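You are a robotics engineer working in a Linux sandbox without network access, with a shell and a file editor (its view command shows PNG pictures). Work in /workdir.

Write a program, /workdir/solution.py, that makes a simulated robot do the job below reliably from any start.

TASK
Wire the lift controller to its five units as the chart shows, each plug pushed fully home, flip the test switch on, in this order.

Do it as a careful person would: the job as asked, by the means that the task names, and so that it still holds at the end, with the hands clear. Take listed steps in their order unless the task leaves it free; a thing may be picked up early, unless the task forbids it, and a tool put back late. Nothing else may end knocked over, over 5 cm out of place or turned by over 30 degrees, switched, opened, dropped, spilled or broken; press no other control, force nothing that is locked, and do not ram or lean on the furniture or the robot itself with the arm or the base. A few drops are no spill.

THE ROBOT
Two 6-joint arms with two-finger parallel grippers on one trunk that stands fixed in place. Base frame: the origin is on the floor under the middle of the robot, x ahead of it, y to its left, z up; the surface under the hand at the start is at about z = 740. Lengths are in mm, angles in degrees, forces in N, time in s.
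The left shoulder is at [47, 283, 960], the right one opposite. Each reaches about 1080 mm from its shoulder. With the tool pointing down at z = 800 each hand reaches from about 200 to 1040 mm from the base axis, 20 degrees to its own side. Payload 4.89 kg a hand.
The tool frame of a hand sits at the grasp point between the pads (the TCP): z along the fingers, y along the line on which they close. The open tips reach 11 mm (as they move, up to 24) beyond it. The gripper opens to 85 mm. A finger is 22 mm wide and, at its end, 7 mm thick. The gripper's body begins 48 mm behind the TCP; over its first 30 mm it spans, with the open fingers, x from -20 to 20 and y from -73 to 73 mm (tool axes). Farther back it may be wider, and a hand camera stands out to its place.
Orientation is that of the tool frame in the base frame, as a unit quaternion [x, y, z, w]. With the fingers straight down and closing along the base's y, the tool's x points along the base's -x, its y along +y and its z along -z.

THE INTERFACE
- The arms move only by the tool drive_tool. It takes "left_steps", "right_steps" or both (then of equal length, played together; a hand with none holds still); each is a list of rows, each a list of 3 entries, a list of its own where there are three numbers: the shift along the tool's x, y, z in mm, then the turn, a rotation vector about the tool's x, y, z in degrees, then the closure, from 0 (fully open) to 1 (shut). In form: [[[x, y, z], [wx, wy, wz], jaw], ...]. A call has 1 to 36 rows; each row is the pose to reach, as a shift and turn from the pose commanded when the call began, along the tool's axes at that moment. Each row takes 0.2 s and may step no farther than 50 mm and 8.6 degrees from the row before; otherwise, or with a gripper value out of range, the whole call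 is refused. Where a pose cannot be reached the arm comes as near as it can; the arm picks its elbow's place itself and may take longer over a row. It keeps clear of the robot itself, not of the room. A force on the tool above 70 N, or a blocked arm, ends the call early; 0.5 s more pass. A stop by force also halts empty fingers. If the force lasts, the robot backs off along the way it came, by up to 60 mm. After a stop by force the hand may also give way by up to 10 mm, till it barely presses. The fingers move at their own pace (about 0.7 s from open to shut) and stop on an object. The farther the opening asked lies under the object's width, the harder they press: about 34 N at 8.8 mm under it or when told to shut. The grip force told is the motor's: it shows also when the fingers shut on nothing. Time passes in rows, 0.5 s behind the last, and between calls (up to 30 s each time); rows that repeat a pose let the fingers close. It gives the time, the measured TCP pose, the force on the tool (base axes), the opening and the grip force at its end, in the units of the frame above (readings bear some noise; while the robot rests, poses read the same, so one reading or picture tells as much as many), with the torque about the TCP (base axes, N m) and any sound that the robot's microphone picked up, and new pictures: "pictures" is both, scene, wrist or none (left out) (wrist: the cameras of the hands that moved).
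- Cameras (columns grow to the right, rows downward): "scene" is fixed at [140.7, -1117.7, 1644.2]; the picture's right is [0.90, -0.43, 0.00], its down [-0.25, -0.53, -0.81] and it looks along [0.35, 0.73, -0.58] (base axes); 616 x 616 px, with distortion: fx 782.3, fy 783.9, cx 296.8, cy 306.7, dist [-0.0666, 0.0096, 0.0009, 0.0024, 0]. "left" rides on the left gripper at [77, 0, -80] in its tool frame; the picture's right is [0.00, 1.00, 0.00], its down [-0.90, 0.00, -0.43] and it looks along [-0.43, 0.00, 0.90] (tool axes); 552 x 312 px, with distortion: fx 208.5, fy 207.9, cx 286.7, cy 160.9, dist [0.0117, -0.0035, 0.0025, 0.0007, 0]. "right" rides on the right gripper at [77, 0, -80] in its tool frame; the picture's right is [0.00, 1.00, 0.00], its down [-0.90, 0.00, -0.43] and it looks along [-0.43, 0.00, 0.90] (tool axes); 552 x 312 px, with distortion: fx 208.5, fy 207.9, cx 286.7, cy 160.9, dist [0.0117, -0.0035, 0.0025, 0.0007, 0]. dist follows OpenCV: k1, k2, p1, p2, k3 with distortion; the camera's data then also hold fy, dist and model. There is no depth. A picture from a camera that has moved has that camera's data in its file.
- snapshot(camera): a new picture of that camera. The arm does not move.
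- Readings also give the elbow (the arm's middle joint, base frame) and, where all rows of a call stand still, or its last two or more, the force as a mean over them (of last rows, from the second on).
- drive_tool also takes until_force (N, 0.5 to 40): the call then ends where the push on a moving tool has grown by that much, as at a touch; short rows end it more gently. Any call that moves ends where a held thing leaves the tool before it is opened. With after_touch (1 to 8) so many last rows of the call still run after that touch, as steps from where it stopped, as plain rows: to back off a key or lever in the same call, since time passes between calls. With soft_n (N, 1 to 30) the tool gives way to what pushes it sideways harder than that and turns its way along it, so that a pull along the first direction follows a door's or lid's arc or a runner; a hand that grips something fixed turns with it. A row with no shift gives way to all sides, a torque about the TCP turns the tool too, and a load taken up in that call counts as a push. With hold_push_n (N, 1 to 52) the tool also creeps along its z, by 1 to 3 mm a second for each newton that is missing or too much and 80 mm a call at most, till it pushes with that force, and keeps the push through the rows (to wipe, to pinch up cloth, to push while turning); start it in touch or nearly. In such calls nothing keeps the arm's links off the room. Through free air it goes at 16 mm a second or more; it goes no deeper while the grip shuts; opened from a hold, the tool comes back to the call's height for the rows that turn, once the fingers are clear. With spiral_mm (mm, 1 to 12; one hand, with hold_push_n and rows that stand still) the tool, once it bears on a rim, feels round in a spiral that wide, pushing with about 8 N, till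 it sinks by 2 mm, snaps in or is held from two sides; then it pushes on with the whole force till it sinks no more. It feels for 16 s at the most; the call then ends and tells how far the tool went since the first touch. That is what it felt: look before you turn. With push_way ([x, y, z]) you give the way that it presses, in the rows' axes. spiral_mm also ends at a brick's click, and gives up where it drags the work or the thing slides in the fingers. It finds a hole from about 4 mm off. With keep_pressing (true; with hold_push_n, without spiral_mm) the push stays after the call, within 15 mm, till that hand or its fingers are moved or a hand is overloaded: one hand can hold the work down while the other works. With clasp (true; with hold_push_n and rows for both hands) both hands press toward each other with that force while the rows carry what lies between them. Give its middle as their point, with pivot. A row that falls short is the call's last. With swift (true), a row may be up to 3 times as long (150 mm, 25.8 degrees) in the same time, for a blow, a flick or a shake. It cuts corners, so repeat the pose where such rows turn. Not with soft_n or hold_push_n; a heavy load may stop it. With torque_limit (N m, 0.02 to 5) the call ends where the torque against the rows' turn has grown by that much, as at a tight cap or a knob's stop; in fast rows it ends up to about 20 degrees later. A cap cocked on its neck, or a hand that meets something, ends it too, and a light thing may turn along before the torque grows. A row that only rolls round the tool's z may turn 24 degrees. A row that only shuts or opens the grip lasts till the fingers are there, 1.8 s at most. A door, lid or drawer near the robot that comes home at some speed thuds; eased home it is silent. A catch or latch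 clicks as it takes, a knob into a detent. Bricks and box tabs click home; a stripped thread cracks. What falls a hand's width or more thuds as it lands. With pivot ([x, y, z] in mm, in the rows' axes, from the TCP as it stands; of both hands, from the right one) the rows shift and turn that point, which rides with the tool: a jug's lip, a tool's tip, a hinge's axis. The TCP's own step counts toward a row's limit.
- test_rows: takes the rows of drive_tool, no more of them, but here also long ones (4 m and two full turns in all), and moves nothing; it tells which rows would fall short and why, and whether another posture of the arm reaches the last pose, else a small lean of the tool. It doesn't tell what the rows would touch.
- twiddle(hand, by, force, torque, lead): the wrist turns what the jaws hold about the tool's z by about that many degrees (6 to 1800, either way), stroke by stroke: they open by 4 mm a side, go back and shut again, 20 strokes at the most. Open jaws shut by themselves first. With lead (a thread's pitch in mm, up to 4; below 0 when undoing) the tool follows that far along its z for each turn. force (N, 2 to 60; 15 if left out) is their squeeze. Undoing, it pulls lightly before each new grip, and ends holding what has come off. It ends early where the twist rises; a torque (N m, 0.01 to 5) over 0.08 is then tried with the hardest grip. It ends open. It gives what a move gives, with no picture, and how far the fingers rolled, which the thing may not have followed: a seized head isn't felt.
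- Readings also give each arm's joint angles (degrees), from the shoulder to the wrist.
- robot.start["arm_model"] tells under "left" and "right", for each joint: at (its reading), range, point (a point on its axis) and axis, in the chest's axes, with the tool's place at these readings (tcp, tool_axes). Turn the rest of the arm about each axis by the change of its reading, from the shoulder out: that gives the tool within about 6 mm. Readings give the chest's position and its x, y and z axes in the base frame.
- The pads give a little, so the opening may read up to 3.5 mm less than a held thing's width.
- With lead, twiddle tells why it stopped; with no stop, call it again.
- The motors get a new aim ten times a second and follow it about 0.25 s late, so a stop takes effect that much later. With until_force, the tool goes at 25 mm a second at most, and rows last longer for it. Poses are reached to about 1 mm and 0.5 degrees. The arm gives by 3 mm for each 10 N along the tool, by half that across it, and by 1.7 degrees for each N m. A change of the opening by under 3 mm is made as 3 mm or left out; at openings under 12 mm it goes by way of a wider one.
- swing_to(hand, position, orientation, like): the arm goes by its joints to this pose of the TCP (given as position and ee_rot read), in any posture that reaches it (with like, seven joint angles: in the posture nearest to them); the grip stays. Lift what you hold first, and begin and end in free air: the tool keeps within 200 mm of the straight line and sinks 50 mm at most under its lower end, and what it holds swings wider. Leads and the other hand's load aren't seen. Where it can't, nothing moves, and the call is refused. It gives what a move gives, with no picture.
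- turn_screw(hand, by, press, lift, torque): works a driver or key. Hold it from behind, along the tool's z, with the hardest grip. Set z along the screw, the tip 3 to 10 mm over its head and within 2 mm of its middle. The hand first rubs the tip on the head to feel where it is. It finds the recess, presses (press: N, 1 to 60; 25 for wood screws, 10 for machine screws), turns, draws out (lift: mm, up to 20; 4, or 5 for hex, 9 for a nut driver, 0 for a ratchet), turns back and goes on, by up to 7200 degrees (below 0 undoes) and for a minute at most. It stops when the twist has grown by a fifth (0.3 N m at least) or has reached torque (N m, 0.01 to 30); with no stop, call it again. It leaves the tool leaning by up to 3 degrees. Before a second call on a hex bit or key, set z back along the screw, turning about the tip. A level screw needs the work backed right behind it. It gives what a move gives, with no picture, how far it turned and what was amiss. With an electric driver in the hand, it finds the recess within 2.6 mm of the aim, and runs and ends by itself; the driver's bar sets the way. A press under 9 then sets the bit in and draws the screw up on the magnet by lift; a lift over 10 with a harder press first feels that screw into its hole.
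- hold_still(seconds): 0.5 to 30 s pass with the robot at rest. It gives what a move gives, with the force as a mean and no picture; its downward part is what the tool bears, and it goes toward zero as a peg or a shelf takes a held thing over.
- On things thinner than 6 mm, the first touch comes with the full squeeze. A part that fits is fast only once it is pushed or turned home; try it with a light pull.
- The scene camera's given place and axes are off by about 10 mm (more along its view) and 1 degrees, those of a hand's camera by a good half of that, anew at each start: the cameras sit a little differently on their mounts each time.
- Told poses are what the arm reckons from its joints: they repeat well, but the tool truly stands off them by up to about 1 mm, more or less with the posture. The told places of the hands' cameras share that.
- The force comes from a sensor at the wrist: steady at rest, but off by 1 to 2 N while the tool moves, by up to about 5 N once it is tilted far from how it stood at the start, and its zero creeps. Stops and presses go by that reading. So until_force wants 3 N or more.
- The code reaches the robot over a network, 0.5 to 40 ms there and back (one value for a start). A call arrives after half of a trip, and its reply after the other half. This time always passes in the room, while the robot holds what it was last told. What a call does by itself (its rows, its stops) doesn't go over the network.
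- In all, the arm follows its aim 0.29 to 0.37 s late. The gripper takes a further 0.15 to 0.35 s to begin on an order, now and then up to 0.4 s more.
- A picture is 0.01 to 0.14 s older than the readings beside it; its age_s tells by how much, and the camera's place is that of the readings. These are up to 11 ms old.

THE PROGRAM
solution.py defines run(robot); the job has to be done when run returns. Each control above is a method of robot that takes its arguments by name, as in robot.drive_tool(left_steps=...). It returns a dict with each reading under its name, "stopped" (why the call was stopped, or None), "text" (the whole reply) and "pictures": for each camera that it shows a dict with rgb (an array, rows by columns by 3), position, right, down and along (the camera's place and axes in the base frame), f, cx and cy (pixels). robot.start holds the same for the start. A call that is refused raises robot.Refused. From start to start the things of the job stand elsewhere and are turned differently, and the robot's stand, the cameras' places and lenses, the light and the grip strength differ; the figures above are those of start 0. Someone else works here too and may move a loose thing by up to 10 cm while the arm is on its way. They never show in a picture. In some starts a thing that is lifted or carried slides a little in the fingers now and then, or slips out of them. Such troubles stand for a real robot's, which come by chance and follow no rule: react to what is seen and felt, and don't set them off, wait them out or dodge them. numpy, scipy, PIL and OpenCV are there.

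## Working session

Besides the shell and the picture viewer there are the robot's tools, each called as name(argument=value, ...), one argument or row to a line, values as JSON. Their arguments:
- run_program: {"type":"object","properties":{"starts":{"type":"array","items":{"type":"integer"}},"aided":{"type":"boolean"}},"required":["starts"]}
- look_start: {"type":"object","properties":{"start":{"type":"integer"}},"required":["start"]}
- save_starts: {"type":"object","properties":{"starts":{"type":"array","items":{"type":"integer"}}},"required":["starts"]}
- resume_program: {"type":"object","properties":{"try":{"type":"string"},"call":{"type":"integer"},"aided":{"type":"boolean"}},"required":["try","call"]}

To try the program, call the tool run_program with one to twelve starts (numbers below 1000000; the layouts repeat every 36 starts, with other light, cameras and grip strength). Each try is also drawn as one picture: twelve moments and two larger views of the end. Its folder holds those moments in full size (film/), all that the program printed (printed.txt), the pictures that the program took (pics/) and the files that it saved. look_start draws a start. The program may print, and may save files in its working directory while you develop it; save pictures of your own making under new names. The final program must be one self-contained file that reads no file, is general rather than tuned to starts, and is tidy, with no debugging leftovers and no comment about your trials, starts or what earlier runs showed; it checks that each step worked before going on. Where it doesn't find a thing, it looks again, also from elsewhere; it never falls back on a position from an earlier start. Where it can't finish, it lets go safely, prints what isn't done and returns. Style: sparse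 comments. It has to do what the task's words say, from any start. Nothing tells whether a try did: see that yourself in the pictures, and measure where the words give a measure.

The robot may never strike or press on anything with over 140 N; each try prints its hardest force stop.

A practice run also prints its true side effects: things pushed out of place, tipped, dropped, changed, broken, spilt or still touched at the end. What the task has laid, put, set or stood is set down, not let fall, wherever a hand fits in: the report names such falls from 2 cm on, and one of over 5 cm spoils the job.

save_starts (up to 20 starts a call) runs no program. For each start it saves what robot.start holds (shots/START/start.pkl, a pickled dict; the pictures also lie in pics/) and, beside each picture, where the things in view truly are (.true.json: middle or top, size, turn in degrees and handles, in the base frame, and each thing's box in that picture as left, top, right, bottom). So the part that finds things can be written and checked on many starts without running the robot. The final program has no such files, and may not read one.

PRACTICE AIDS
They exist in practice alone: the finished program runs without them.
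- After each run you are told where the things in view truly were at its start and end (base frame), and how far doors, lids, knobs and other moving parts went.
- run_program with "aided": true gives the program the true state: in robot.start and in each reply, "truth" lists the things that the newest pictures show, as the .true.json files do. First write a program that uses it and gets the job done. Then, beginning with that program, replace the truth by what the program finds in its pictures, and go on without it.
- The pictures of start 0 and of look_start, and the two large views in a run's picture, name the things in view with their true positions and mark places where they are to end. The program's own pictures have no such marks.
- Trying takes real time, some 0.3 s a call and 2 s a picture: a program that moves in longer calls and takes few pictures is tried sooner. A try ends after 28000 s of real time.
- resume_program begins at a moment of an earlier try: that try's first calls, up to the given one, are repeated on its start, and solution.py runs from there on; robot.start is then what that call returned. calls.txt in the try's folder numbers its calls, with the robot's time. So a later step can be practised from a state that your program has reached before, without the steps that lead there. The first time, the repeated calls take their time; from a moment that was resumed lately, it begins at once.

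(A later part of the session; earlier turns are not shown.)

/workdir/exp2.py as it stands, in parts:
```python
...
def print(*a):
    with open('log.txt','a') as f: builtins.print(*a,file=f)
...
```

```bash
cd /workdir; cat > brief.py <<'EOF'
import sys,re,glob
for d in sorted(sum((glob.glob(f'runs/{a}*') for a in sys.argv[1:]),[])):
    print('#####',d); out=''
    for l in open(d+'/log.txt'):
        m=re.match(r'\[(\d+) (\d+)s\] (.*)',l)
        if not m: continue
        t=m[3].replace('np.float64','').replace('array','')
        if t.startswith('=== doing'): out+=f'\n{m[1]} {m[2]}s '+t[10:]+':'
        elif t.startswith('close-up []'): out+=' NOPLUG'
        elif t.startswith('lowered'):
            q=re.findall(r'-?\d+\.?\d*',t); out+=f' short {q[0]} bite {q[4]} ang {float(q[5]):.0f},{float(q[6]):.0f},{float(q[7]):.0f}'
        elif t.startswith('gripped'): out+=' g'+t.split()[1]+'/'+t.split()[2]
        elif t.startswith('in hand'): out+=' e'+t[8:]
        elif t.startswith('carried False'): out+=' CARRYSTOP'+t[13:]
        elif t.startswith('pushed'): out+=' push'+re.sub(r'\s+',' ',t[t.index('['):t.index(']')+1])
        elif t.startswith('seated?'): out+=' seat '+t.split()[-1]
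        elif t.startswith('lay down'): out+=' LAYDOWN'
        elif t.startswith(('tow','  no cord','END','turned','!')): out+=' '+re.sub(r'\s+',' ',t)
        elif '>>' in t:
            for h in re.findall(r"heard: ([^'\"]*)",t): out+=f' <{h}>'
            for h in re.findall(r"stopped[^:]*: ([^'\"]*)",t):
                if 'sank' not in h: out+=f' STOP({h[:36]})'
    print(out, f'({m[2]}s)' if m else '')
EOF
python3 brief.py 011
```

```text
##### runs/011_start0

10 29s JOYSTICK purple left plug: short 0.14 bite 4.59 ang 89,13,0 g14.8/34.3 e0.2 e-0.6 push[-3.65 -1.34 -0.11] e-1.0 LAYDOWN
25 83s TILT blue right plug: short -0.44 bite 7.03 ang -88,3,0 g14.8/33.9 e-0.6 e-0.8 <snap> push[ 0.14 -0.52 1.05] seat 0.4
36 117s JOYSTICK purple left plug: short 0.34 bite 4.35 ang 49,13,0 g14.8/34.5 e0.4 e-0.8 push[-1.05 -0.99 2.41] eNone LAYDOWN STOP(the held thing left the tool; the co) CARRYSTOP 0.0 [-1.3 -0.9 -1.7]
51 152s JOYSTICK purple left tow: tow purple [715.21 305.61 764. ] [14.1 0. 0. ] -> [595.21 305.61 765.5 ] [8.16 0. 0. ] 0.22 -10.0
53 157s BEACON orange left plug: short 0.64 bite 1.96 ang 79,3,-13 g14.8/33.9 e1.2 LAYDOWN
64 186s BEACON orange left plug: short -0.2 bite 5.67 ang 86,8,0 g14.8/33.4 e1.2 e-0.4 <snap> push[ 0.82 -0.64 1.67] seat 0.4
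75 217s port 4 red left plug: short 0.06 bite 6.53 ang 92,3,0 g14.8/34.0 e-0.4 e-1.2 push[-3.61 -0.75 0.89] e-1.2 LAYDOWN
92 286s port 4 red right plug: short 0.46 bite 6.12 ang 49,3,0 g14.8/34.4 e-0.0 e-0.2 push[-3.49 -0.4 2.53] e0.4 LAYDOWN
110 338s port 4 red right tow: tow red [ 540.27 -137.45 764. ] [53.7 0. 0. ] -> [ 644.19 -197.45 765.5 ] [99.53 0. 0. ] 0.96 0.0
123 365s port 3 orange right plug: short 0.76 bite 5.82 ang -102,3,-0 g14.8/33.6 e0.8 e0.6 <snap> push[ 1.13 -0.29 0.11] seat 0.4
136 407s JOYSTICK purple left tow: tow purple [715.25 304.94 764. ] [14.9 0. 0. ] -> [611.33 244.94 765.5 ] [33.1 0. 0. ] 0.47 -10.0  no cord 20.4
142 416s port 4 red right plug: short 6.76 bite -0.15 ang 96,3,0 g14.5/33.9 e0.6 LAYDOWN
156 447s port 1 purple right plug: short 3.76 bite 2.83 ang -84,3,-0 g14.8/33.9 e-1.6 CARRYSTOP 14.8 [ 1.1 -3.1 -2.2] LAYDOWN CARRYSTOP 14.8 [ 3.6 -6.5 -3. ]
171 479s HORN green right plug: short 0.06 bite 6.54 ang -80,3,0 g14.8/33.4 e-0.6 e-0.4 <snap> push[ 0.94 -0.53 0.52] seat 0.2
182 517s STOP red right plug: short 0.16 bite 6.43 ang -49,3,-0 g14.8/33.7 e-0.0 e-0.4 <snap> push[ 0.57 -0.67 1.02] seat 0.4
193 554s port 5 green right plug: short 3.36 bite 3.22 ang 99,3,-0 g14.8/33.8 e-0.4 e-0.6 push[-3.73 -1.11 -1.8 ] e-0.4 LAYDOWN
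213 631s JOYSTICK purple left tow: tow purple [697.23 307.34 764. ] [6.31 0. 0. ] -> [581.32 338.4 765.5 ] [-6.57 0. 0. ] 0.0 -10.0
215 636s port 1 purple right plug: short 1.16 bite 5.41 ang -110,4,0 g14.8/33.8 e7.2 e6.8 push[-9.33 -1.97 5.59] e7.2 LAYDOWN
232 701s port 2 blue left plug: short 0.16 bite 6.4 ang 118,3,0 g14.8/33.9 e-0.4 e-1.8 <snap> push[ 2.72 -0.59 0.88] seat 0.2
245 742s port 4 red right plug: short -0.24 bite 6.86 ang 61,3,-0 g14.8/33.8 e-0.4 e0.4 push[-3.75 -0.24 3.31] e-0.2 LAYDOWN END ['port 1', 'JOYSTICK', 'port 4', 'port 5'] False (796s)
##### runs/011_start11

10 30s JOYSTICK purple left plug: short -0.06 bite 4.65 ang 155,13,0 g14.9/31.7 e0.6 e-0.2 <snap> push[ 1.53 -0.39 0.95] seat 1.0
21 67s port 2 blue left plug: short -0.44 bite 7.03 ang 65,3,0 g14.9/32.2 e-0.0 e-0.4 <snap> push[ 0.35 -0.57 2.13] seat 0.4
34 112s port 1 purple left tow: tow purple [761.26 204.49 764. ] [-80.8 0. 0. ] -> [612.76 352.98 765.5 ] [-70.63 0. 0. ] 0.91 0.5
46 142s port 1 purple left plug: short 2.48 bite -1.42 ang -33,18,9 g14.9/31.8 e-0.4 LAYDOWN
60 174s port 1 purple left tow: tow purple [723.46 109.26 764. ] [-76.48 0. 0. ] -> [723.46 29.26 765.5 ] [-6.48 0. 0. ] 0.89 -4.5
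72 200s port 3 orange right plug: short 0.4 bite 0.78 ang -85,3,18 g14.4/31.6 e0.6 LAYDOWN
85 230s HORN green right plug: short -0.18 bite 4.92 ang -88,3,5 g14.9/31.8 e-0.6 e-1.8 push[-1.18 0.48 3.13] e-0.2 LAYDOWN
100 278s TILT blue right plug: short -0.64 bite 7.23 ang -60,3,-0 g14.9/31.7 e-0.6 e-1.0 <snap> push[1.55 0.43 0.93] seat 1.0
111 310s STOP red right plug: short -0.24 bite 6.81 ang -93,3,0 g14.9/31.6 e-0.0 e-0.6 <snap> push[1.5 0.45 1.47] seat 1.6
122 346s port 3 orange left plug: short 0.46 bite 6.13 ang -72,3,-0 g14.9/31.8 e0.8 e0.4 <snap> push[-0.58 -0.64 1.68] seat 0.8
135 384s HORN green right plug: short 0.16 bite 6.45 ang -65,3,0 g14.9/31.6 e-0.4 e-0.8 <snap> push[0.46 0.81 1.79] seat 0.8
146 412s port 5 green left plug: short -0.58 bite 5.32 ang 94,3,-5 g14.9/32.1 e-0.6 e-1.2 push[-2.55 -0.74 2.97] e-0.8 LAYDOWN
163 478s port 5 green left plug: short 0.36 bite 6.2 ang 90,3,0 g14.9/31.6 e-0.6 e-0.8 push[-1.94 -0.9 2.42] e-1.0 LAYDOWN
180 543s port 4 red left plug: short 3.86 bite 2.75 ang 89,3,0 g14.9/31.7 e-0.2 e-0.6 <snap> push[ 0.64 -0.7 1.06] seat 0.6
194 581s port 5 green left tow: tow green [733.16 225.24 764. ] [30.65 0. 0. ] -> [663.88 185.24 765.5 ] [9.47 0. 0. ] 0.88 0.0
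207 607s BEACON orange left plug: short -0.3 bite 5.85 ang 71,8,0 g14.9/32.1 e0.8 e0.6 <snap> push[ 0.31 -0.44 0.87] seat 0.8
218 640s port 5 green left plug: short -0.24 bite 6.84 ang 112,3,0 g14.9/31.9 e-0.8 e-2.0 push[-1.88 -0.73 2.5 ] e-1.8 LAYDOWN
235 704s port 1 purple left plug: short -0.24 bite 6.83 ang -37,3,0 g14.9/31.5 e-0.2 CARRYSTOP 14.9 [ 1.9 -3.8 -3.1] LAYDOWN
250 747s port 5 green left plug: short 13.86 bite -7.25 ang 111,3,0 g28.8/1.3 END ['port 1', 'port 5'] False (767s)
##### runs/011_start2

10 31s HORN green right plug: short -0.14 bite 6.69 ang -84,3,0 g14.8/33.9 e-0.6 e0.4 <snap> push[-0.21 -0.12 0.51] seat 0.8
21 64s port 2 blue left plug: short -0.14 bite 6.72 ang 89,3,-0 g14.8/34.1 e-0.2 e0.8 push[-4.17 0.15 0.07] e0.2 LAYDOWN
39 134s port 2 blue left plug: short 0.06 bite 6.49 ang 29,3,-0 g14.8/34.2 e-0.4 e0.2 <snap> push[0.34 1.59 1.29] seat 0.4
52 175s JOYSTICK purple left plug: short 0.14 bite 2.5 ang 87,3,-13 g14.8/34.0 e-0.2 LAYDOWN
63 205s BEACON orange left plug: short 0.0 bite 5.6 ang 90,8,-0 g14.8/34.3 e0.8 e1.8 <snap> push[-1.37 1.06 0.05] seat -0.2
74 237s JOYSTICK purple left plug: short -0.16 bite 4.64 ang 86,13,0 g14.8/33.5 e-0.8 e0.2 <snap> push[ 0.38 0.62 -0.58] seat -0.0
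85 285s STOP red right plug: short -0.54 bite 7.1 ang -82,3,-0 g14.8/33.8 e-0.6 e-0.4 <snap> push[-0.13 -1.32 1.02] seat 0.6
96 324s TILT blue right plug: short 0.86 bite 5.71 ang -95,3,0 g14.8/33.5 e-0.4 e-0.0 <snap> push[ 0.12 -0.63 0.59] seat 0.6
107 361s port 3 orange right plug: short 7.76 bite -1.17 ang -94,3,-0 g22.4/0.9
117 380s port 4 red left plug: short -0.14 bite 6.68 ang 101,3,-0 g14.8/34.0 e-0.2 e0.6 <snap> push[0.24 0.2 0.48] seat 0.4
130 428s port 3 orange right plug: short 3.66 bite 2.94 ang -91,3,0 g14.8/33.4 e-1.4 e-1.0 <snap> push[2.19 0.38 0.24] seat 0.6
144 470s port 1 purple left tow: tow purple [702.29 -57.38 764. ] [-80.33 0. 0. ] -> [553.8 91.11 765.5 ] [-48.45 0. 0. ] 0.93 -0.5 STOP(the force on the tool passed its lim)
157 500s port 1 purple left plug: STOP(the force on the tool changed by as ) short 3.96 bite 2.63 ang -71,3,0 g14.8/33.7 e-0.2 e-0.6 push[-4.28 -0.78 0.42] e-1.0 LAYDOWN STOP(the force on the tool changed by as )
176 570s port 5 green left plug: short -0.04 bite 6.6 ang 108,3,-0 g14.8/34.2 e-0.6 e0.8 push[-4.51 0.36 2.02] e-0.6 LAYDOWN
193 651s port 1 purple left tow: tow purple [673.18 303.74 764. ] [67.4 0. 0. ] -> [673.18 423.74 765.5 ] [73.57 0. 0. ] 0.98 1.0
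203 675s port 1 purple left plug: STOP(the force on the tool changed by as ) short 7.56 bite -0.93 ang -165,3,-0 g21.6/0.0
213 698s port 5 green left plug: short -0.14 bite 6.73 ang 41,3,0 g14.8/34.0 e-0.4 e1.2 push[-4.99 0.1 -1.18] e0.2 LAYDOWN END ['port 1', 'port 5'] False (774s)
##### runs/011_start24

10 29s STOP red right plug: short 0.06 bite 6.52 ang -87,3,-0 g14.8/31.9 e0.4 e-0.4 push[-3.95 -1.25 -1.42] e0.2 LAYDOWN
25 93s STOP red right plug: short -0.34 bite 6.91 ang -39,3,-0 g14.8/32.3 e-0.2 e-0.2 push[-2.67 0.15 2.51] e-0.6 LAYDOWN
40 142s BEACON orange right tow: tow orange [685.75 -42.3 764. ] [70.03 0. 0. ] -> [ 537.26 -190.79 765.5 ] [57.16 0. 0. ] 1.0 1.5
53 173s JOYSTICK purple left plug: short -0.29 bite 3.04 ang 82,13,-5 g14.8/32.3 e-0.4 e-0.8 <snap> push[ 0.83 -0.8 1.41] seat 0.4
64 202s BEACON orange right tow: tow orange [583.63 -84.59 764. ] [47.39 0. 0. ] -> [ 529.28 -287.44 765.5 ] [57.54 0. 0. ] 0.99 1.5
77 233s HORN green right plug: short -0.14 bite 6.73 ang -11,3,-0 g14.8/31.2 e-0.2 e-0.4 <snap> push[ 0.43 -0.25 1.23] seat 0.2
88 269s BEACON orange right tow: tow orange [ 577.06 -207.48 764. ] [64.83 0. 0. ] -> [ 661.91 -292.33 765.5 ] [100.56 0. 0. ] 0.98 7.5
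98 294s port 3 orange right plug: short 0.18 bite 3.56 ang 21,18,-0 g14.8/31.6 eNone e0.8 <snap> push[-1.68 -0.01 1.9 ] seat 0.8
111 340s TILT blue right plug: short 3.86 bite 2.74 ang -99,3,-0 g14.8/31.7 e-0.2 e-1.2 <snap> push[ 0.75 -0.82 1.64] seat 0.4
123 374s STOP red right tow: tow red [ 638.22 -408.09 764. ] [-88.05 0. 0. ] -> [ 638.22 -358.09 765.5 ] [-90.39 0. 0. ] 0.92 0.5
133 397s STOP red right plug: short -0.44 bite 7.01 ang -106,3,0 g14.8/31.5 e0.4 e-0.2 push[-4.46 -1.72 -2.02] e-0.2 LAYDOWN
148 453s STOP red right plug: short 0.06 bite 6.48 ang -92,3,0 g14.8/32.0 e-0.0 e-0.4 push[-2.07 -0.24 2.55] e-0.6 LAYDOWN
163 497s port 2 blue left plug: short 0.46 bite 6.12 ang 87,3,-0 g14.8/31.6 e0.2 e-0.8 <snap> push[ 0.95 -0.15 0.91] seat 0.8
176 536s BEACON orange left plug: short 0.44 bite 2.23 ang 104,3,-13 g14.8/31.9 e0.6 LAYDOWN
190 581s port 4 red left plug: short 3.76 bite 2.81 ang 72,3,0 g14.8/32.2 e1.0 e-0.6 <snap> push[ 0.73 -0.35 1.03] seat 0.4
204 619s STOP red right tow: tow red [ 629.28 -330.9 764. ] [64.69 0. 0. ] -> [ 604.28 -287.6 765.5 ] [91.29 0. 0. ] 0.96 2.5
214 641s port 5 green right plug:
218 649s port 5 green right plug:
222 657s port 5 green right plug:
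226 664s port 1 purple right plug: short 3.46 bite 3.16 ang -88,3,0 g14.8/32.2 e0.4 e-0.0 <snap> push[ 1.48 -0.37 -1.61] seat -0.4
240 709s STOP red right plug: short -0.14 bite 6.73 ang -58,3,0 g14.8/31.6 e-0.6 e-0.2 push[-3.64 -1.29 -1.42] e0.2 LAYDOWN END ['BEACON', 'STOP', 'port 5'] False (765s)
##### runs/011_start31

10 28s JOYSTICK purple left plug: short 0.41 bite 2.38 ang 86,13,-5 g14.8/34.0 e-1.0 e-1.2 <snap> push[5.65 0.35 1.78] seat -0.0
21 61s TILT blue right plug: short 0.36 bite 6.24 ang -86,3,0 g14.8/33.2 e-0.4 e-0.2 <snap> push[0.27 0.33 0.47] seat 0.2
32 92s BEACON orange left plug: short 0.3 bite 5.33 ang 95,8,-0 g14.8/34.1 e0.2 e0.4 <snap> push[ 0.52 -0.01 0.23] seat 0.2
43 124s STOP red right plug: short -0.04 bite 6.61 ang -77,3,-0 g14.8/34.3 e-0.4 e0.2 <snap> push[0.4 0.02 1.1 ] seat 0.4
54 153s HORN green right plug: short -0.53 bite 3.89 ang -86,3,9 g14.8/34.2 e-0.4 e-0.0 <snap> push[0.31 0.24 0.19] seat -0.2
65 188s port 3 orange right plug: short 8.76 bite -2.18 ang -104,3,-0 g21.9/1.0
75 207s port 3 orange right plug: short 8.66 bite -2.04 ang -102,3,-0 g21.6/0.2
85 226s port 3 orange left tow: tow orange [655.73 -67.11 764. ] [-75.24 0. 0. ] -> [710.09 135.74 765.5 ] [-85.01 0. 0. ] 0.95 0.5
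98 257s port 3 orange right plug: short 3.66 bite 2.9 ang -111,3,-0 g14.8/33.7 e5.4 e6.4 push[-11.85 0.06 6.18] e7.0 LAYDOWN
116 320s port 3 orange right plug: short -0.34 bite 6.93 ang -86,3,-0 g14.8/34.4 e0.4 e0.8 <snap> push[-0.75 0.38 2. ] seat 0.8
129 357s port 5 green right plug: short 3.26 bite 3.35 ang 132,3,-0 g14.8/33.7 e0.6 e1.4 push[-5.7 0.72 1.83] e1.6 LAYDOWN
148 432s port 1 purple right plug: short 4.06 bite 2.51 ang -102,3,-0 g14.8/33.4 e-1.0 e-0.0 push[-2.81 0.17 2.51] e-0.2 LAYDOWN
166 490s port 1 purple right plug: short -0.34 bite 6.94 ang -120,3,0 g14.8/33.9 e0.2 e1.2 push[-2.18 0.13 2.85] e0.8 LAYDOWN
183 544s port 1 purple left tow: tow purple [670.58 69.1 764. ] [70.37 0. 0. ] -> [554.67 100.15 765.5 ] [106.09 0. 0. ] 0.95 1.0
193 569s port 4 red right plug: short 8.06 bite -1.48 ang 144,3,-0 g21.6/0.2
203 592s port 4 red right plug: short 8.06 bite -1.46 ang 145,3,-0 g21.6/0.3
213 615s port 1 purple right plug: short 3.66 bite 2.92 ang -103,3,-0 g14.8/34.0 e-0.6 e0.2 push[-3.29 0.7 2.83] e-0.0 LAYDOWN
231 672s port 4 red right tow: tow red [ 709.51 -219.8 764. ] [67.85 0. 0. ] -> [ 709.51 -429.8 765.5 ] [57.92 0. 0. ] 0.96 -1.5
241 699s port 2 blue right plug: short 0.06 bite 6.54 ang 106,3,0 g14.8/34.4 e0.2 e0.6 <snap> push[ 0.13 0.51 -0.03] seat 0.2
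254 735s port 4 red right tow: tow red [ 647.41 -362.6 764. ] [64.89 0. 0. ] -> [ 678.47 -478.51 765.5 ] [68.58 0. 0. ] 0.94 -1.0 END ['port 1', 'port 4', 'port 5'] False (759s)
##### runs/011_start7

10 31s JOYSTICK purple left plug: short -0.06 bite 4.69 ang 85,13,-0 g14.7/29.2 e-0.0 e-0.4 <snap> push[-0.24 -0.68 0.73] seat -0.4
21 60s STOP red right plug: short 0.26 bite 6.31 ang -74,3,-0 g14.7/29.3 e0.2 e-0.8 <snap> push[1.38 0.43 1.52] seat 0.6
32 94s port 1 purple right plug: short -0.34 bite 6.95 ang -90,3,0 g14.7/29.2 e-0.4 e-1.8 <snap> push[1.67 0.38 1.34] seat 0.4
45 135s BEACON orange left plug: short 0.8 bite 4.76 ang 82,8,0 g14.7/28.7 e0.8 e0.8 push[-5.08 0.15 -0.53] e-0.0 LAYDOWN
61 194s port 3 orange right plug: short 3.16 bite 3.42 ang -89,3,0 g14.7/28.5 e-0.2 e1.4 <snap> push[ 0.31 0.45 -0.19] seat 0.4
75 236s port 2 blue left plug: short 0.06 bite 6.53 ang 90,3,-0 g14.7/29.1 e-1.4 e-1.0 <snap> push[ 0.84 -0.27 0.85] seat 0.4
88 278s HORN green right plug: short 4.46 bite 2.15 ang -91,3,0 g14.7/28.9 e1.6 e0.8 <snap> push[ 0.44 0.42 -1.26] seat 0.4
100 313s TILT blue right plug: short 0.26 bite 6.31 ang -90,3,-0 g14.7/28.5 e-0.0 e-1.2 <snap> push[1.42 0.3 0.97] seat 0.6
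111 345s BEACON orange left plug: short -0.5 bite 6.04 ang 104,8,-0 g14.7/29.1 e-0.2 e-1.0 push[-5.07 -0.66 1.45] e-1.4 LAYDOWN
126 412s port 4 red left plug: short 2.56 bite 4.03 ang 93,3,0 g14.7/28.6 e-0.4 e2.8 <snap> push[-1.53 -0.31 -0.34] seat -0.0
140 452s BEACON orange left tow: tow orange [589.65 323.38 764. ] [78.36 0. 0. ] -> [533.08 266.81 765.5 ] [57.93 0. 0. ] 0.98 0.5
151 475s port 5 green left plug: short -0.04 bite 6.61 ang 74,3,0 g15.7/29.1 e0.6 CARRYSTOP 15.2 [ 3.5  4.  -1.4] LAYDOWN
165 514s port 5 green left plug: short 3.86 bite 2.76 ang 63,3,-0 g14.7/28.7 e-0.2 e-0.2 <snap> push[-0.2 0.05 1.7 ] seat -0.0
179 559s BEACON orange left plug: short 0.5 bite 5.15 ang 99,8,0 g14.7/28.9 e0.4 e-0.0 push[-5.24 -0.7 -2.96] e0.8 LAYDOWN
194 620s BEACON orange left plug: short -0.1 bite 5.74 ang 66,8,0 g14.7/28.8 e-0.0 e1.0 push[-5.94 -0.61 0.46] e0.2 LAYDOWN
209 682s BEACON orange left tow: tow orange [567.59 288.1 764. ] [98.12 0. 0. ] -> [567.59 238.1 765.5 ] [97.7 0. 0. ] 0.99 0.0
219 704s BEACON orange left plug: short -0.4 bite 5.95 ang 92,8,0 g14.7/28.9 e-0.0 e1.4 push[-5.77 -2.32 1.27] e-0.0 LAYDOWN END ['BEACON'] False (768s)
```

```bash
cd /workdir && ls && wc -l src/* && cat src/70_job.py
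```

```text
base.py
brief.py
build.py
dev.py
devhook.py
exp.py
exp2.py
exp3.py
exp4.py
pics
pics.py
runs
shots
solution.py
src
start0
t1.py
t10.py
t11.py
t12.py
t13.py
t14.py
t15.py
t16.py
t2.py
t3.py
t4.py
t5.py
t6.py
t7.py
t8.py
t9.py
tmp
tools.py
   48 src/00_head.py
   54 src/10_view.py
  133 src/20_sockets.py
  160 src/30_station.py
  274 src/40_leads.py
   22 src/45_knob.py
  160 src/50_rig.py
  220 src/60_plan.py
  370 src/70_job.py
 1441 total
# ---------------------------------------------------------------- the job

TRAVEL_Z = TABLE_Z + 115.0
CARRY_Z = SOCKET_Z + 52.0
PUSH = 24.0


class End:
    """A lead's end that has still to go into a socket: its plug if that shows, its place, and the other end's."""

    def __init__(self, socket, plug, point, far):
        self.socket, self.plug, self.point, self.far = socket, plug, point, far


class Job:
    def __init__(self, robot):
        self.rig = Rig(robot)
        self.sockets, self.switched = [], False
        self.station = self.panel = self.planner = self.wood = self.layout = None
        self.lying = []

    # ---- getting to know the bench

    def look_from(self, poses):
        self.rig.move({s: [p] for s, p in poses.items()}, settle=1)
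        return [self.rig.view(s) for s in poses]

    def find_row(self):
        """The rough plane of the sockets, the middle of their row, and the views that showed them."""
        for x, y in ((600, 0), (540, 0), (600, 130), (600, -130)):
            views = self.look_from({"left": Pose([x, y + 220, TABLE_Z + 140], 0, 40),
                                    "right": Pose([x, y - 250, TABLE_Z + 140], 0, 40)})
            rows = [row for row in (rough_row(rough_sockets(v)) for v in views) if row is not None]
            if rows and np.ptp(np.vstack(rows)[:, 1]) > 560:
                centre = np.mean([row.mean(0) for row in rows], axis=0)
                panel = Panel(np.vstack([row - row.mean(0) + centre for row in rows]))
                alongs = panel.along(np.vstack(rows))
                return panel, (alongs.min() + alongs.max()) / 2, views
        raise Failed("the row of sockets was not found")

    def find_station(self):
        panel, middle, views = self.find_row()
        for shift in (0, 45, -45):
            for depth, along, height, yaw, pitch in ((-110, 275, 110, -45, 25), (-68, 265, 85, 0, 10),
                                                     (-68, 75, 85, 0, 10), (-110, 95, 110, 45, 25)):
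                views += self.look_from({s: Pose(panel.at(depth, middle + shift + along - back, TABLE_Z + height),
                                                 panel.yaw + yaw, pitch) for s, back in zip(SIDES, (0, 370))})
                if len(views) in (4, 10):
                    panel = in_focus(views[2:], panel)
            points, mounts = survey_sockets(views, panel)
            dbg("sockets", points)  # DEV
            if len(points) == 10:
                self.rig.mounts, self.panel = mounts, Panel(points)
                above = self.look_from(self.survey_poses(self.panel.along(points).mean()))
                self.wood = {v.side: wood_colour(v, self.panel) for v in above}
                self.station = Station(points, views, self.wood)
                self.panel = self.station.panel
                if self.station.units:
                    return
        raise Failed("the controller and its five units were not made out")

    def find_wiring(self):
        for side, depth, along, height, pitch in (("right", -25, -40, 270, 62), ("right", -45, -90, 290, 58),
                                                  ("right", -25, 10, 260, 66), ("left", -45, -10, 290, 60),
                                                  ("right", -90, -40, 300, 62)):
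            self.make_way(side, [self.station.middle + along])
            pose = Pose(self.panel.at(depth, self.station.middle + along, TABLE_Z + height), self.panel.yaw, pitch)
            chart = read_chart(self.look_from({side: pose})[0], self.wood[side])
            dbg("chart", chart)  # DEV
            if chart:
                for number, (colour, name) in enumerate(chart):
                    self.sockets += [Socket(f"port {number + 1}", colour, self.station.ports[number]),
                                     Socket(name, colour, self.station.units[name])]
                self.planner = Planner(self.rig, self.station, self.sockets)
                keep("setup", points=[s.point for s in self.sockets], mounts=self.rig.mounts, wood=self.wood, station=vars(self.station)["boxes"])  # DEV
                return
        raise Failed("the chart could not be read")

    # ---- moving and looking

    def survey_poses(self, middle, depth=-145):
        return {s: Pose(self.panel.at(depth, middle + offset, TABLE_Z + 274), self.panel.yaw, -5)
                for s, offset in zip(SIDES, (220, -220))}

    def make_way(self, side, alongs):
        """Take the other hand well clear of the places along the row where this one will work."""
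        other, sign = ("right", -1) if side == "left" else ("left", 1)
        edge = max(sign * a for a in alongs) + 340
        if sign * self.panel.along(self.rig.pose(other).position) < edge:
            self.rig.move({other: [Pose(self.panel.at(-230, sign * max(edge, 250), TABLE_Z + 290), self.panel.yaw)]})

    def travel(self, side, goal, floor=TRAVEL_Z, **options):
        route = self.planner.route(self.rig.pose(side), goal, self.rig.gap(side), floor)
        return self.rig.move({side: route}, **options)

    def sight(self, side):
        return Sight(self.rig.view(side), self.wood[side], self.station, self.planner.seated_boxes())

    def survey(self, shift=0.0, depth=-145):
        poses = self.survey_poses(self.station.middle + shift, depth)
        for side in sorted(SIDES, key=lambda s: self.rig.pose(s).position[2]):
            if np.linalg.norm(self.rig.pose(side).position - poses[side].position) > 5:
                self.rig.asked_gap[side] = WORK_GAP
                self.travel(side, poses[side], settle=1)
        middle = self.station.middle
        self.layout = Layout([self.sight(s) for s in SIDES], self.panel, (-400, 140), (middle - 680, middle + 680))
        self.lying = []
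        for colour in LEAD_COLOURS:
            loose = len(self.open_sockets(colour))
            self.lying += self.layout.plugs(colour)[:loose] if loose else []
        dbg("survey", *[f"\n      {p.colour} {p.middle} {bearing(p.axis):.0f} s={p.score:.2f}" for p in self.lying])  # DEV
        keep("survey", lying=[vars(p) for p in self.lying], filled=[s.filled for s in self.sockets])  # DEV

    def close_up(self, side, point):
        depth, along = self.panel.depth(point), self.panel.along(point)
        return Layout([self.sight(side)], self.panel, (depth - 120, depth + 120), (along - 120, along + 120))

    def open_sockets(self, colour):
        """The sockets that a lead still has to go into, from left to right."""
        return sorted((s for s in self.sockets if s.colour == colour and not s.filled),
                      key=lambda s: -self.panel.along(s.point))

    # ---- choosing what to do next

    def loose_ends(self, colour):
        sockets, layout = self.open_sockets(colour), self.layout
        ends = [(p, p.at(TAIL)) for p in self.lying if p.colour == colour]
        anchor = self.planner.anchor(colour)
        root = None if anchor is None else anchor - 50 * self.panel.way
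        if len(ends) < len(sockets) and not layout.masks[colour].any():
            return []
        while len(ends) < len(sockets):
            start = ends[0][1] if ends else root if root is not None else layout.longest_piece(colour)
            ends.append((None, layout.trace(colour, start)[-1]))
        ends.sort(key=lambda e: -self.panel.along(e[1]))
        return [End(s, plug, point, ends[1 - k][1] if root is None else root)
                for k, (s, (plug, point)) in enumerate(zip(sockets, ends))]

    def choose(self):
        """Ends that lie near the units come first, then those that draw their leads away from the table's edge."""
        ends = [e for c in LEAD_COLOURS if self.open_sockets(c) for e in self.loose_ends(c)]
        options = []
        for end in ends:
            socket = end.socket
            grasp = end.plug and self.planner.plug_grasp(self.layout, end.plug, socket, self.lying)
            depth = self.panel.depth(end.point)
            slack = np.linalg.norm(end.point - end.far) - np.linalg.norm(socket.point - end.far)
            cost = -depth / 150 + 0.6 * socket.failures + np.clip(slack - 40, 0, 150) / 70
            cost += grasp.cost if grasp else 1.0 if depth > -70 else 3.0
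            if grasp and grasp.firm:
                ahead = [e.point - socket.point for e in ends if e is not end]
                cost += 3 * any(abs(v @ self.panel.left) < 85 and v @ self.panel.way > -115 for v in ahead)
            options.append((cost, end, grasp))
            dbg("  option", socket.name, socket.colour, cost, grasp and f"{grasp.side} firm={grasp.firm} {grasp.cost:.2f} {grasp.pose.angles()} {grasp.gap}")  # DEV
        for _, end, grasp in sorted(options, key=lambda o: o[0]):
            if not grasp or end.socket.failures % 3 == 2:
                path = self.layout.trace(end.socket.colour, end.point, end.far)
                grasp = self.planner.tow(self.layout, end.socket.colour, path, self.lying) or grasp
            if grasp:
                return end, grasp
        return None

    # ---- handling

    def lower(self, side, pose):
        """Go down to a pose by feel; gives how far above it something stopped the hand."""
        if not (self.rig.move({side: [pose.shifted(8 * UP)]}, stride=5, until_force=5)
                and self.rig.move({side: [pose]}, stride=2, until_force=4)):
            self.rig.move({side: [pose.shifted(max(self.rig.pose(side).position[2] - pose.position[2] + 0.5, 0) * UP)]})
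        return self.rig.pose(side).position[2] - pose.position[2]

    def let_go(self, side, gap=WORK_GAP):
        self.rig.grip(side, gap)
        self.rig.move({side: [self.rig.pose(side).shifted(48 * UP)]}, stride=16, settle=1)

    def hover(self, grasp):
        self.rig.asked_gap[grasp.side] = grasp.gap
        self.travel(grasp.side, grasp.pose.shifted(45 * UP), settle=1)

    def tow(self, colour, grasp):
        """Pull a lead by its cord."""
        side, pose = grasp.side, grasp.pose
        self.make_way(side, self.panel.along([pose.position, grasp.goal.position]))
        self.hover(grasp)
        spot = pose.world([0, 0, FINGER_TIP - CORD_RADIUS])
        offsets = np.arange(-10, 10.1, 0.5)
        strip = grid(spot, heading(pose.yaw), heading(pose.yaw + 90), np.arange(-10, 11, 2), offsets)
        sight = self.sight(side)
        profile = ndimage.uniform_filter1d(sight.view.sample(strip, sight.shares[colour]).mean(0), 9)
        dbg("tow", colour, pose.position, pose.angles(), "->", grasp.goal.position, grasp.goal.angles(), profile.max(), offsets[np.argmax(profile)])  # DEV
        if profile.max() < 0.3:
            return False
        pose = pose.shifted(np.clip(offsets[np.argmax(profile)], -3, 3) * heading(pose.yaw + 90))
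        if self.lower(side, pose) > 2.5 or not 2 < self.rig.grip(side, 0) < 8:
            dbg("  no cord", self.rig.gap(side))  # DEV
            self.let_go(side, grasp.gap)
            return False
        pulled = self.rig.move({side: [pose.shifted(12 * UP), grasp.goal.shifted(20 * UP)]}, until_force=8)
        here = self.rig.pose(side)
        self.lower(side, here.shifted((grasp.goal.position[2] - here.position[2]) * UP))
        self.let_go(side, grasp.gap)
        return pulled

    def take(self, socket, plug, grasp):
        """Look closely, close the fingers on a plug and give its Hold, or None."""
        side = grasp.side
        for _ in range(3):
            self.hover(grasp)
            layout = self.close_up(side, plug.middle)
            near = sorted(layout.plugs(plug.colour, 0.55), key=lambda p: np.linalg.norm(p.middle - plug.middle))
            dbg("close-up", [(p.middle, round(bearing(p.axis)), round(p.score, 2)) for p in near])  # DEV
            if not near or np.linalg.norm(near[0].middle - plug.middle) > 25:
                return None, grasp
            others = [p for p in self.lying if p.colour != plug.colour]
            plug, before = near[0], grasp.pose
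            keep("closeup", plug=vars(plug))  # DEV
            grasp = self.planner.plug_grasp(layout, plug, socket, others, (side,))
            if grasp is None:
                return None, None
            if np.linalg.norm(grasp.pose.position - before.position) < 12 and abs(grasp.pose.yaw - before.yaw) < 15:
                break
        self.rig.asked_gap[side] = grasp.gap
        self.rig.move({side: [grasp.pose.shifted(30 * UP)]}, stride=16, settle=2)
        short = self.lower(side, grasp.pose)
        pose = self.rig.pose(side)
        hold = Hold(pose.local(plug.middle), pose.pitch)
        dbg("lowered", short, hold.middle, hold.bite(), pose.angles())  # DEV
        if short < 7:
            self.rig.grip(side, 0)
        dbg("gripped", self.rig.gap(side), self.rig.reading[side + "_grasp_force"])  # DEV
        if not self.holding(side):
            self.let_go(side, grasp.gap)
            return None, grasp
        return hold, grasp

    def holding(self, side):
        return 2 * PLUG_RADIUS - 2.5 < self.rig.gap(side) < 2 * PLUG_RADIUS + 1.2

    def seat_in_hand(self, side, colour, hold):
        """How far ahead of its Hold a plug shows in the fingers, or None."""
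        pose = self.rig.pose(side)
        ahead = barrel_end(self.rig.view(side), self.wood[side], Plug(colour, pose.world(hold.middle), pose.axes @ hold.axis))
        dbg("in hand", ahead)  # DEV
        keep("inspect", side=side, colour=colour, prior=dict(vars(hold)), ahead=ahead, pose=vars(pose))  # DEV
        return ahead

    def carry(self, side, goal):
        """Bring a held plug to a pose, out of the units' way; stops if its cord pulls."""
        here = self.rig.pose(side)
        out = here.shifted(max(CARRY_Z - here.position[2], 0) * UP
                           - beyond(self.panel.depth(here.position), -999, -70) * self.panel.way)
        first = [here.shifted(15 * UP)] if here.position[2] < SOCKET_Z else []
        route = first + [out] + self.planner.route(out, goal, 2 * PLUG_RADIUS, CARRY_Z)
        arrived = self.rig.move({side: route}, stride=20, settle=1, until_force=7)
        dbg("carried", arrived, self.rig.gap(side), self.rig.force(side))  # DEV
        return arrived and self.holding(side)

    def lay_down(self, side, end, hold):
        if self.holding(side):
            near = self.rig.pose(side).world(hold.middle)
            pose = self.planner.clear_spot(self.layout, end.socket.colour, side, hold, near, end.far)
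            dbg("lay down", pose.position, pose.angles())  # DEV
            self.make_way(side, [self.panel.along(pose.position)])
            self.carry(side, pose.shifted(25 * UP))
            here = self.rig.pose(side)
            self.lower(side, here.shifted((pose.position[2] - here.position[2]) * UP))
        self.let_go(side)

    def push_in(self, side, socket, hold):
        """Feel the pin into its socket and push it home; True once it has snapped in."""
        way, yaw = self.panel.way, self.panel.yaw
        front = hold.pose(socket.point - (TIP + 4) * way, yaw)
        self.rig.move({side: [front.shifted(-8 * way + 6 * UP), front]},
                      stride=12, settle=1, until_force=7)
        self.rig.sounds.clear()
        self.rig.nudge(side, np.zeros(3), hold=2, hold_push_n=PUSH, spiral_mm=5,
                       push_way=[float(v) for v in way @ self.rig.pose(side).axes])
        miss = self.rig.pose(side).world(hold.middle) - (socket.point - COLLAR * way)
        dbg("pushed", socket.name, miss, self.rig.force(side), self.rig.gap(side))  # DEV
        return self.rig.heard("snap")

    def plug_in(self, end, grasp):
        side, socket, colour = grasp.side, end.socket, end.socket.colour
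        self.make_way(side, self.panel.along([end.plug.middle, socket.point]))
        hold, grasp = self.take(socket, end.plug, grasp)
        if hold is None:
            return
        taken = self.seat_in_hand(side, colour, hold)
        stand = socket.point - (TIP + 25) * self.panel.way + 36 * UP
        if grasp.firm and hold.bite() > 1.5 and self.carry(side, hold.pose(stand, self.panel.yaw)):
            now = self.seat_in_hand(side, colour, hold)
            if now is not None and abs(now - (taken or 0)) < 5:
                if self.push_in(side, socket, hold):
                    self.let_go(side)
                    socket.filled = self.looks_seated(self.rig.view(side), socket)
                    return
                self.rig.move({side: [self.rig.pose(side).shifted(-25 * self.panel.way)]}, stride=8)
                self.seat_in_hand(side, colour, hold)  # DEV
        self.lay_down(side, end, hold)

    def looks_seated(self, view, socket):
        plug = Plug(socket.colour, socket.point - COLLAR * self.panel.way, self.panel.way)
        ahead = barrel_end(view, self.wood[view.side], plug)
        dbg("seated?", socket.name, ahead)  # DEV
        return ahead is not None and abs(ahead) < 4

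    def wire(self):
        for _ in range(45):
            if all(s.filled for s in self.sockets):
                return
            self.survey()
            choice = self.choose()
            if choice is None:
                raise Failed("no plug can be reached")
            end, grasp = choice
            dbg("=== doing", end.socket.name, end.socket.colour, grasp.side, "tow" if grasp.goal else "plug")  # DEV
            if grasp.goal:
                self.tow(end.socket.colour, grasp)
            else:
                self.plug_in(end, grasp)
            end.socket.failures += not end.socket.filled
            if DEV.clock > 750: break  # DEV
        raise Failed("too many tries")

    # ---- the test switch

    def switch_on(self):
        pivot = self.panel.at(50, self.station.middle - 75, BOX_TOP + 25)
        off, on = self.panel.yaw + 45, self.panel.yaw - 45
        side = min(SIDES, key=lambda s: self.planner.arm_cost(s, [Pose(pivot, off), Pose(pivot, on)]))
        self.make_way(side, [self.panel.along(pivot)])
        self.rig.asked_gap[side], angle = 32, off
        for height in (35, 35, 50, 28, 60):
            self.travel(side, Pose(pivot + height * UP, angle), settle=1)
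            found = find_pointer(self.rig.view(side), self.wood[side], self.panel, pivot)
            if found is None:
                continue
            pivot, angle = found[0], self.panel.yaw + found[1]
            if abs(angle - on) < 15:
                self.switched = True
                return
            self.rig.move({side: [Pose(pivot + 25 * UP, angle)]})
            self.lower(side, Pose(pivot + 8 * UP, angle))
            if 6 < self.rig.grip(side, 0) < 16:
                turns = np.linspace(0, angle - on + 3, 13)[1:]
                self.rig.drive({side: [(np.zeros(3), [0, 0, t]) for t in turns]}, torque_limit=0.6)
                dbg("turned", self.rig.pose(side).angles(), self.rig.reading[side + "_torque"])  # DEV
                angle = on
            self.let_go(side, 32)
        raise Failed("the test switch was not seen to be on")

    def stand_clear(self):
        poses = self.survey_poses(self.station.middle, -200)
        for side in sorted(SIDES, key=lambda s: self.rig.pose(s).position[2]):
            self.travel(side, poses[side])


def run(robot):
    robot = DEV(robot)  # DEV
    job = Job(robot)
    try:
        job.find_station()
        job.find_wiring()
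        job.wire()
        job.switch_on()
    except Failed as error:
        print("Not finished:", error)
    job.stand_clear()
    dbg("END", [s.name for s in job.sockets if not s.filled], job.switched)  # DEV
    for s in SIDES: job.rig.view(s)  # DEV
```

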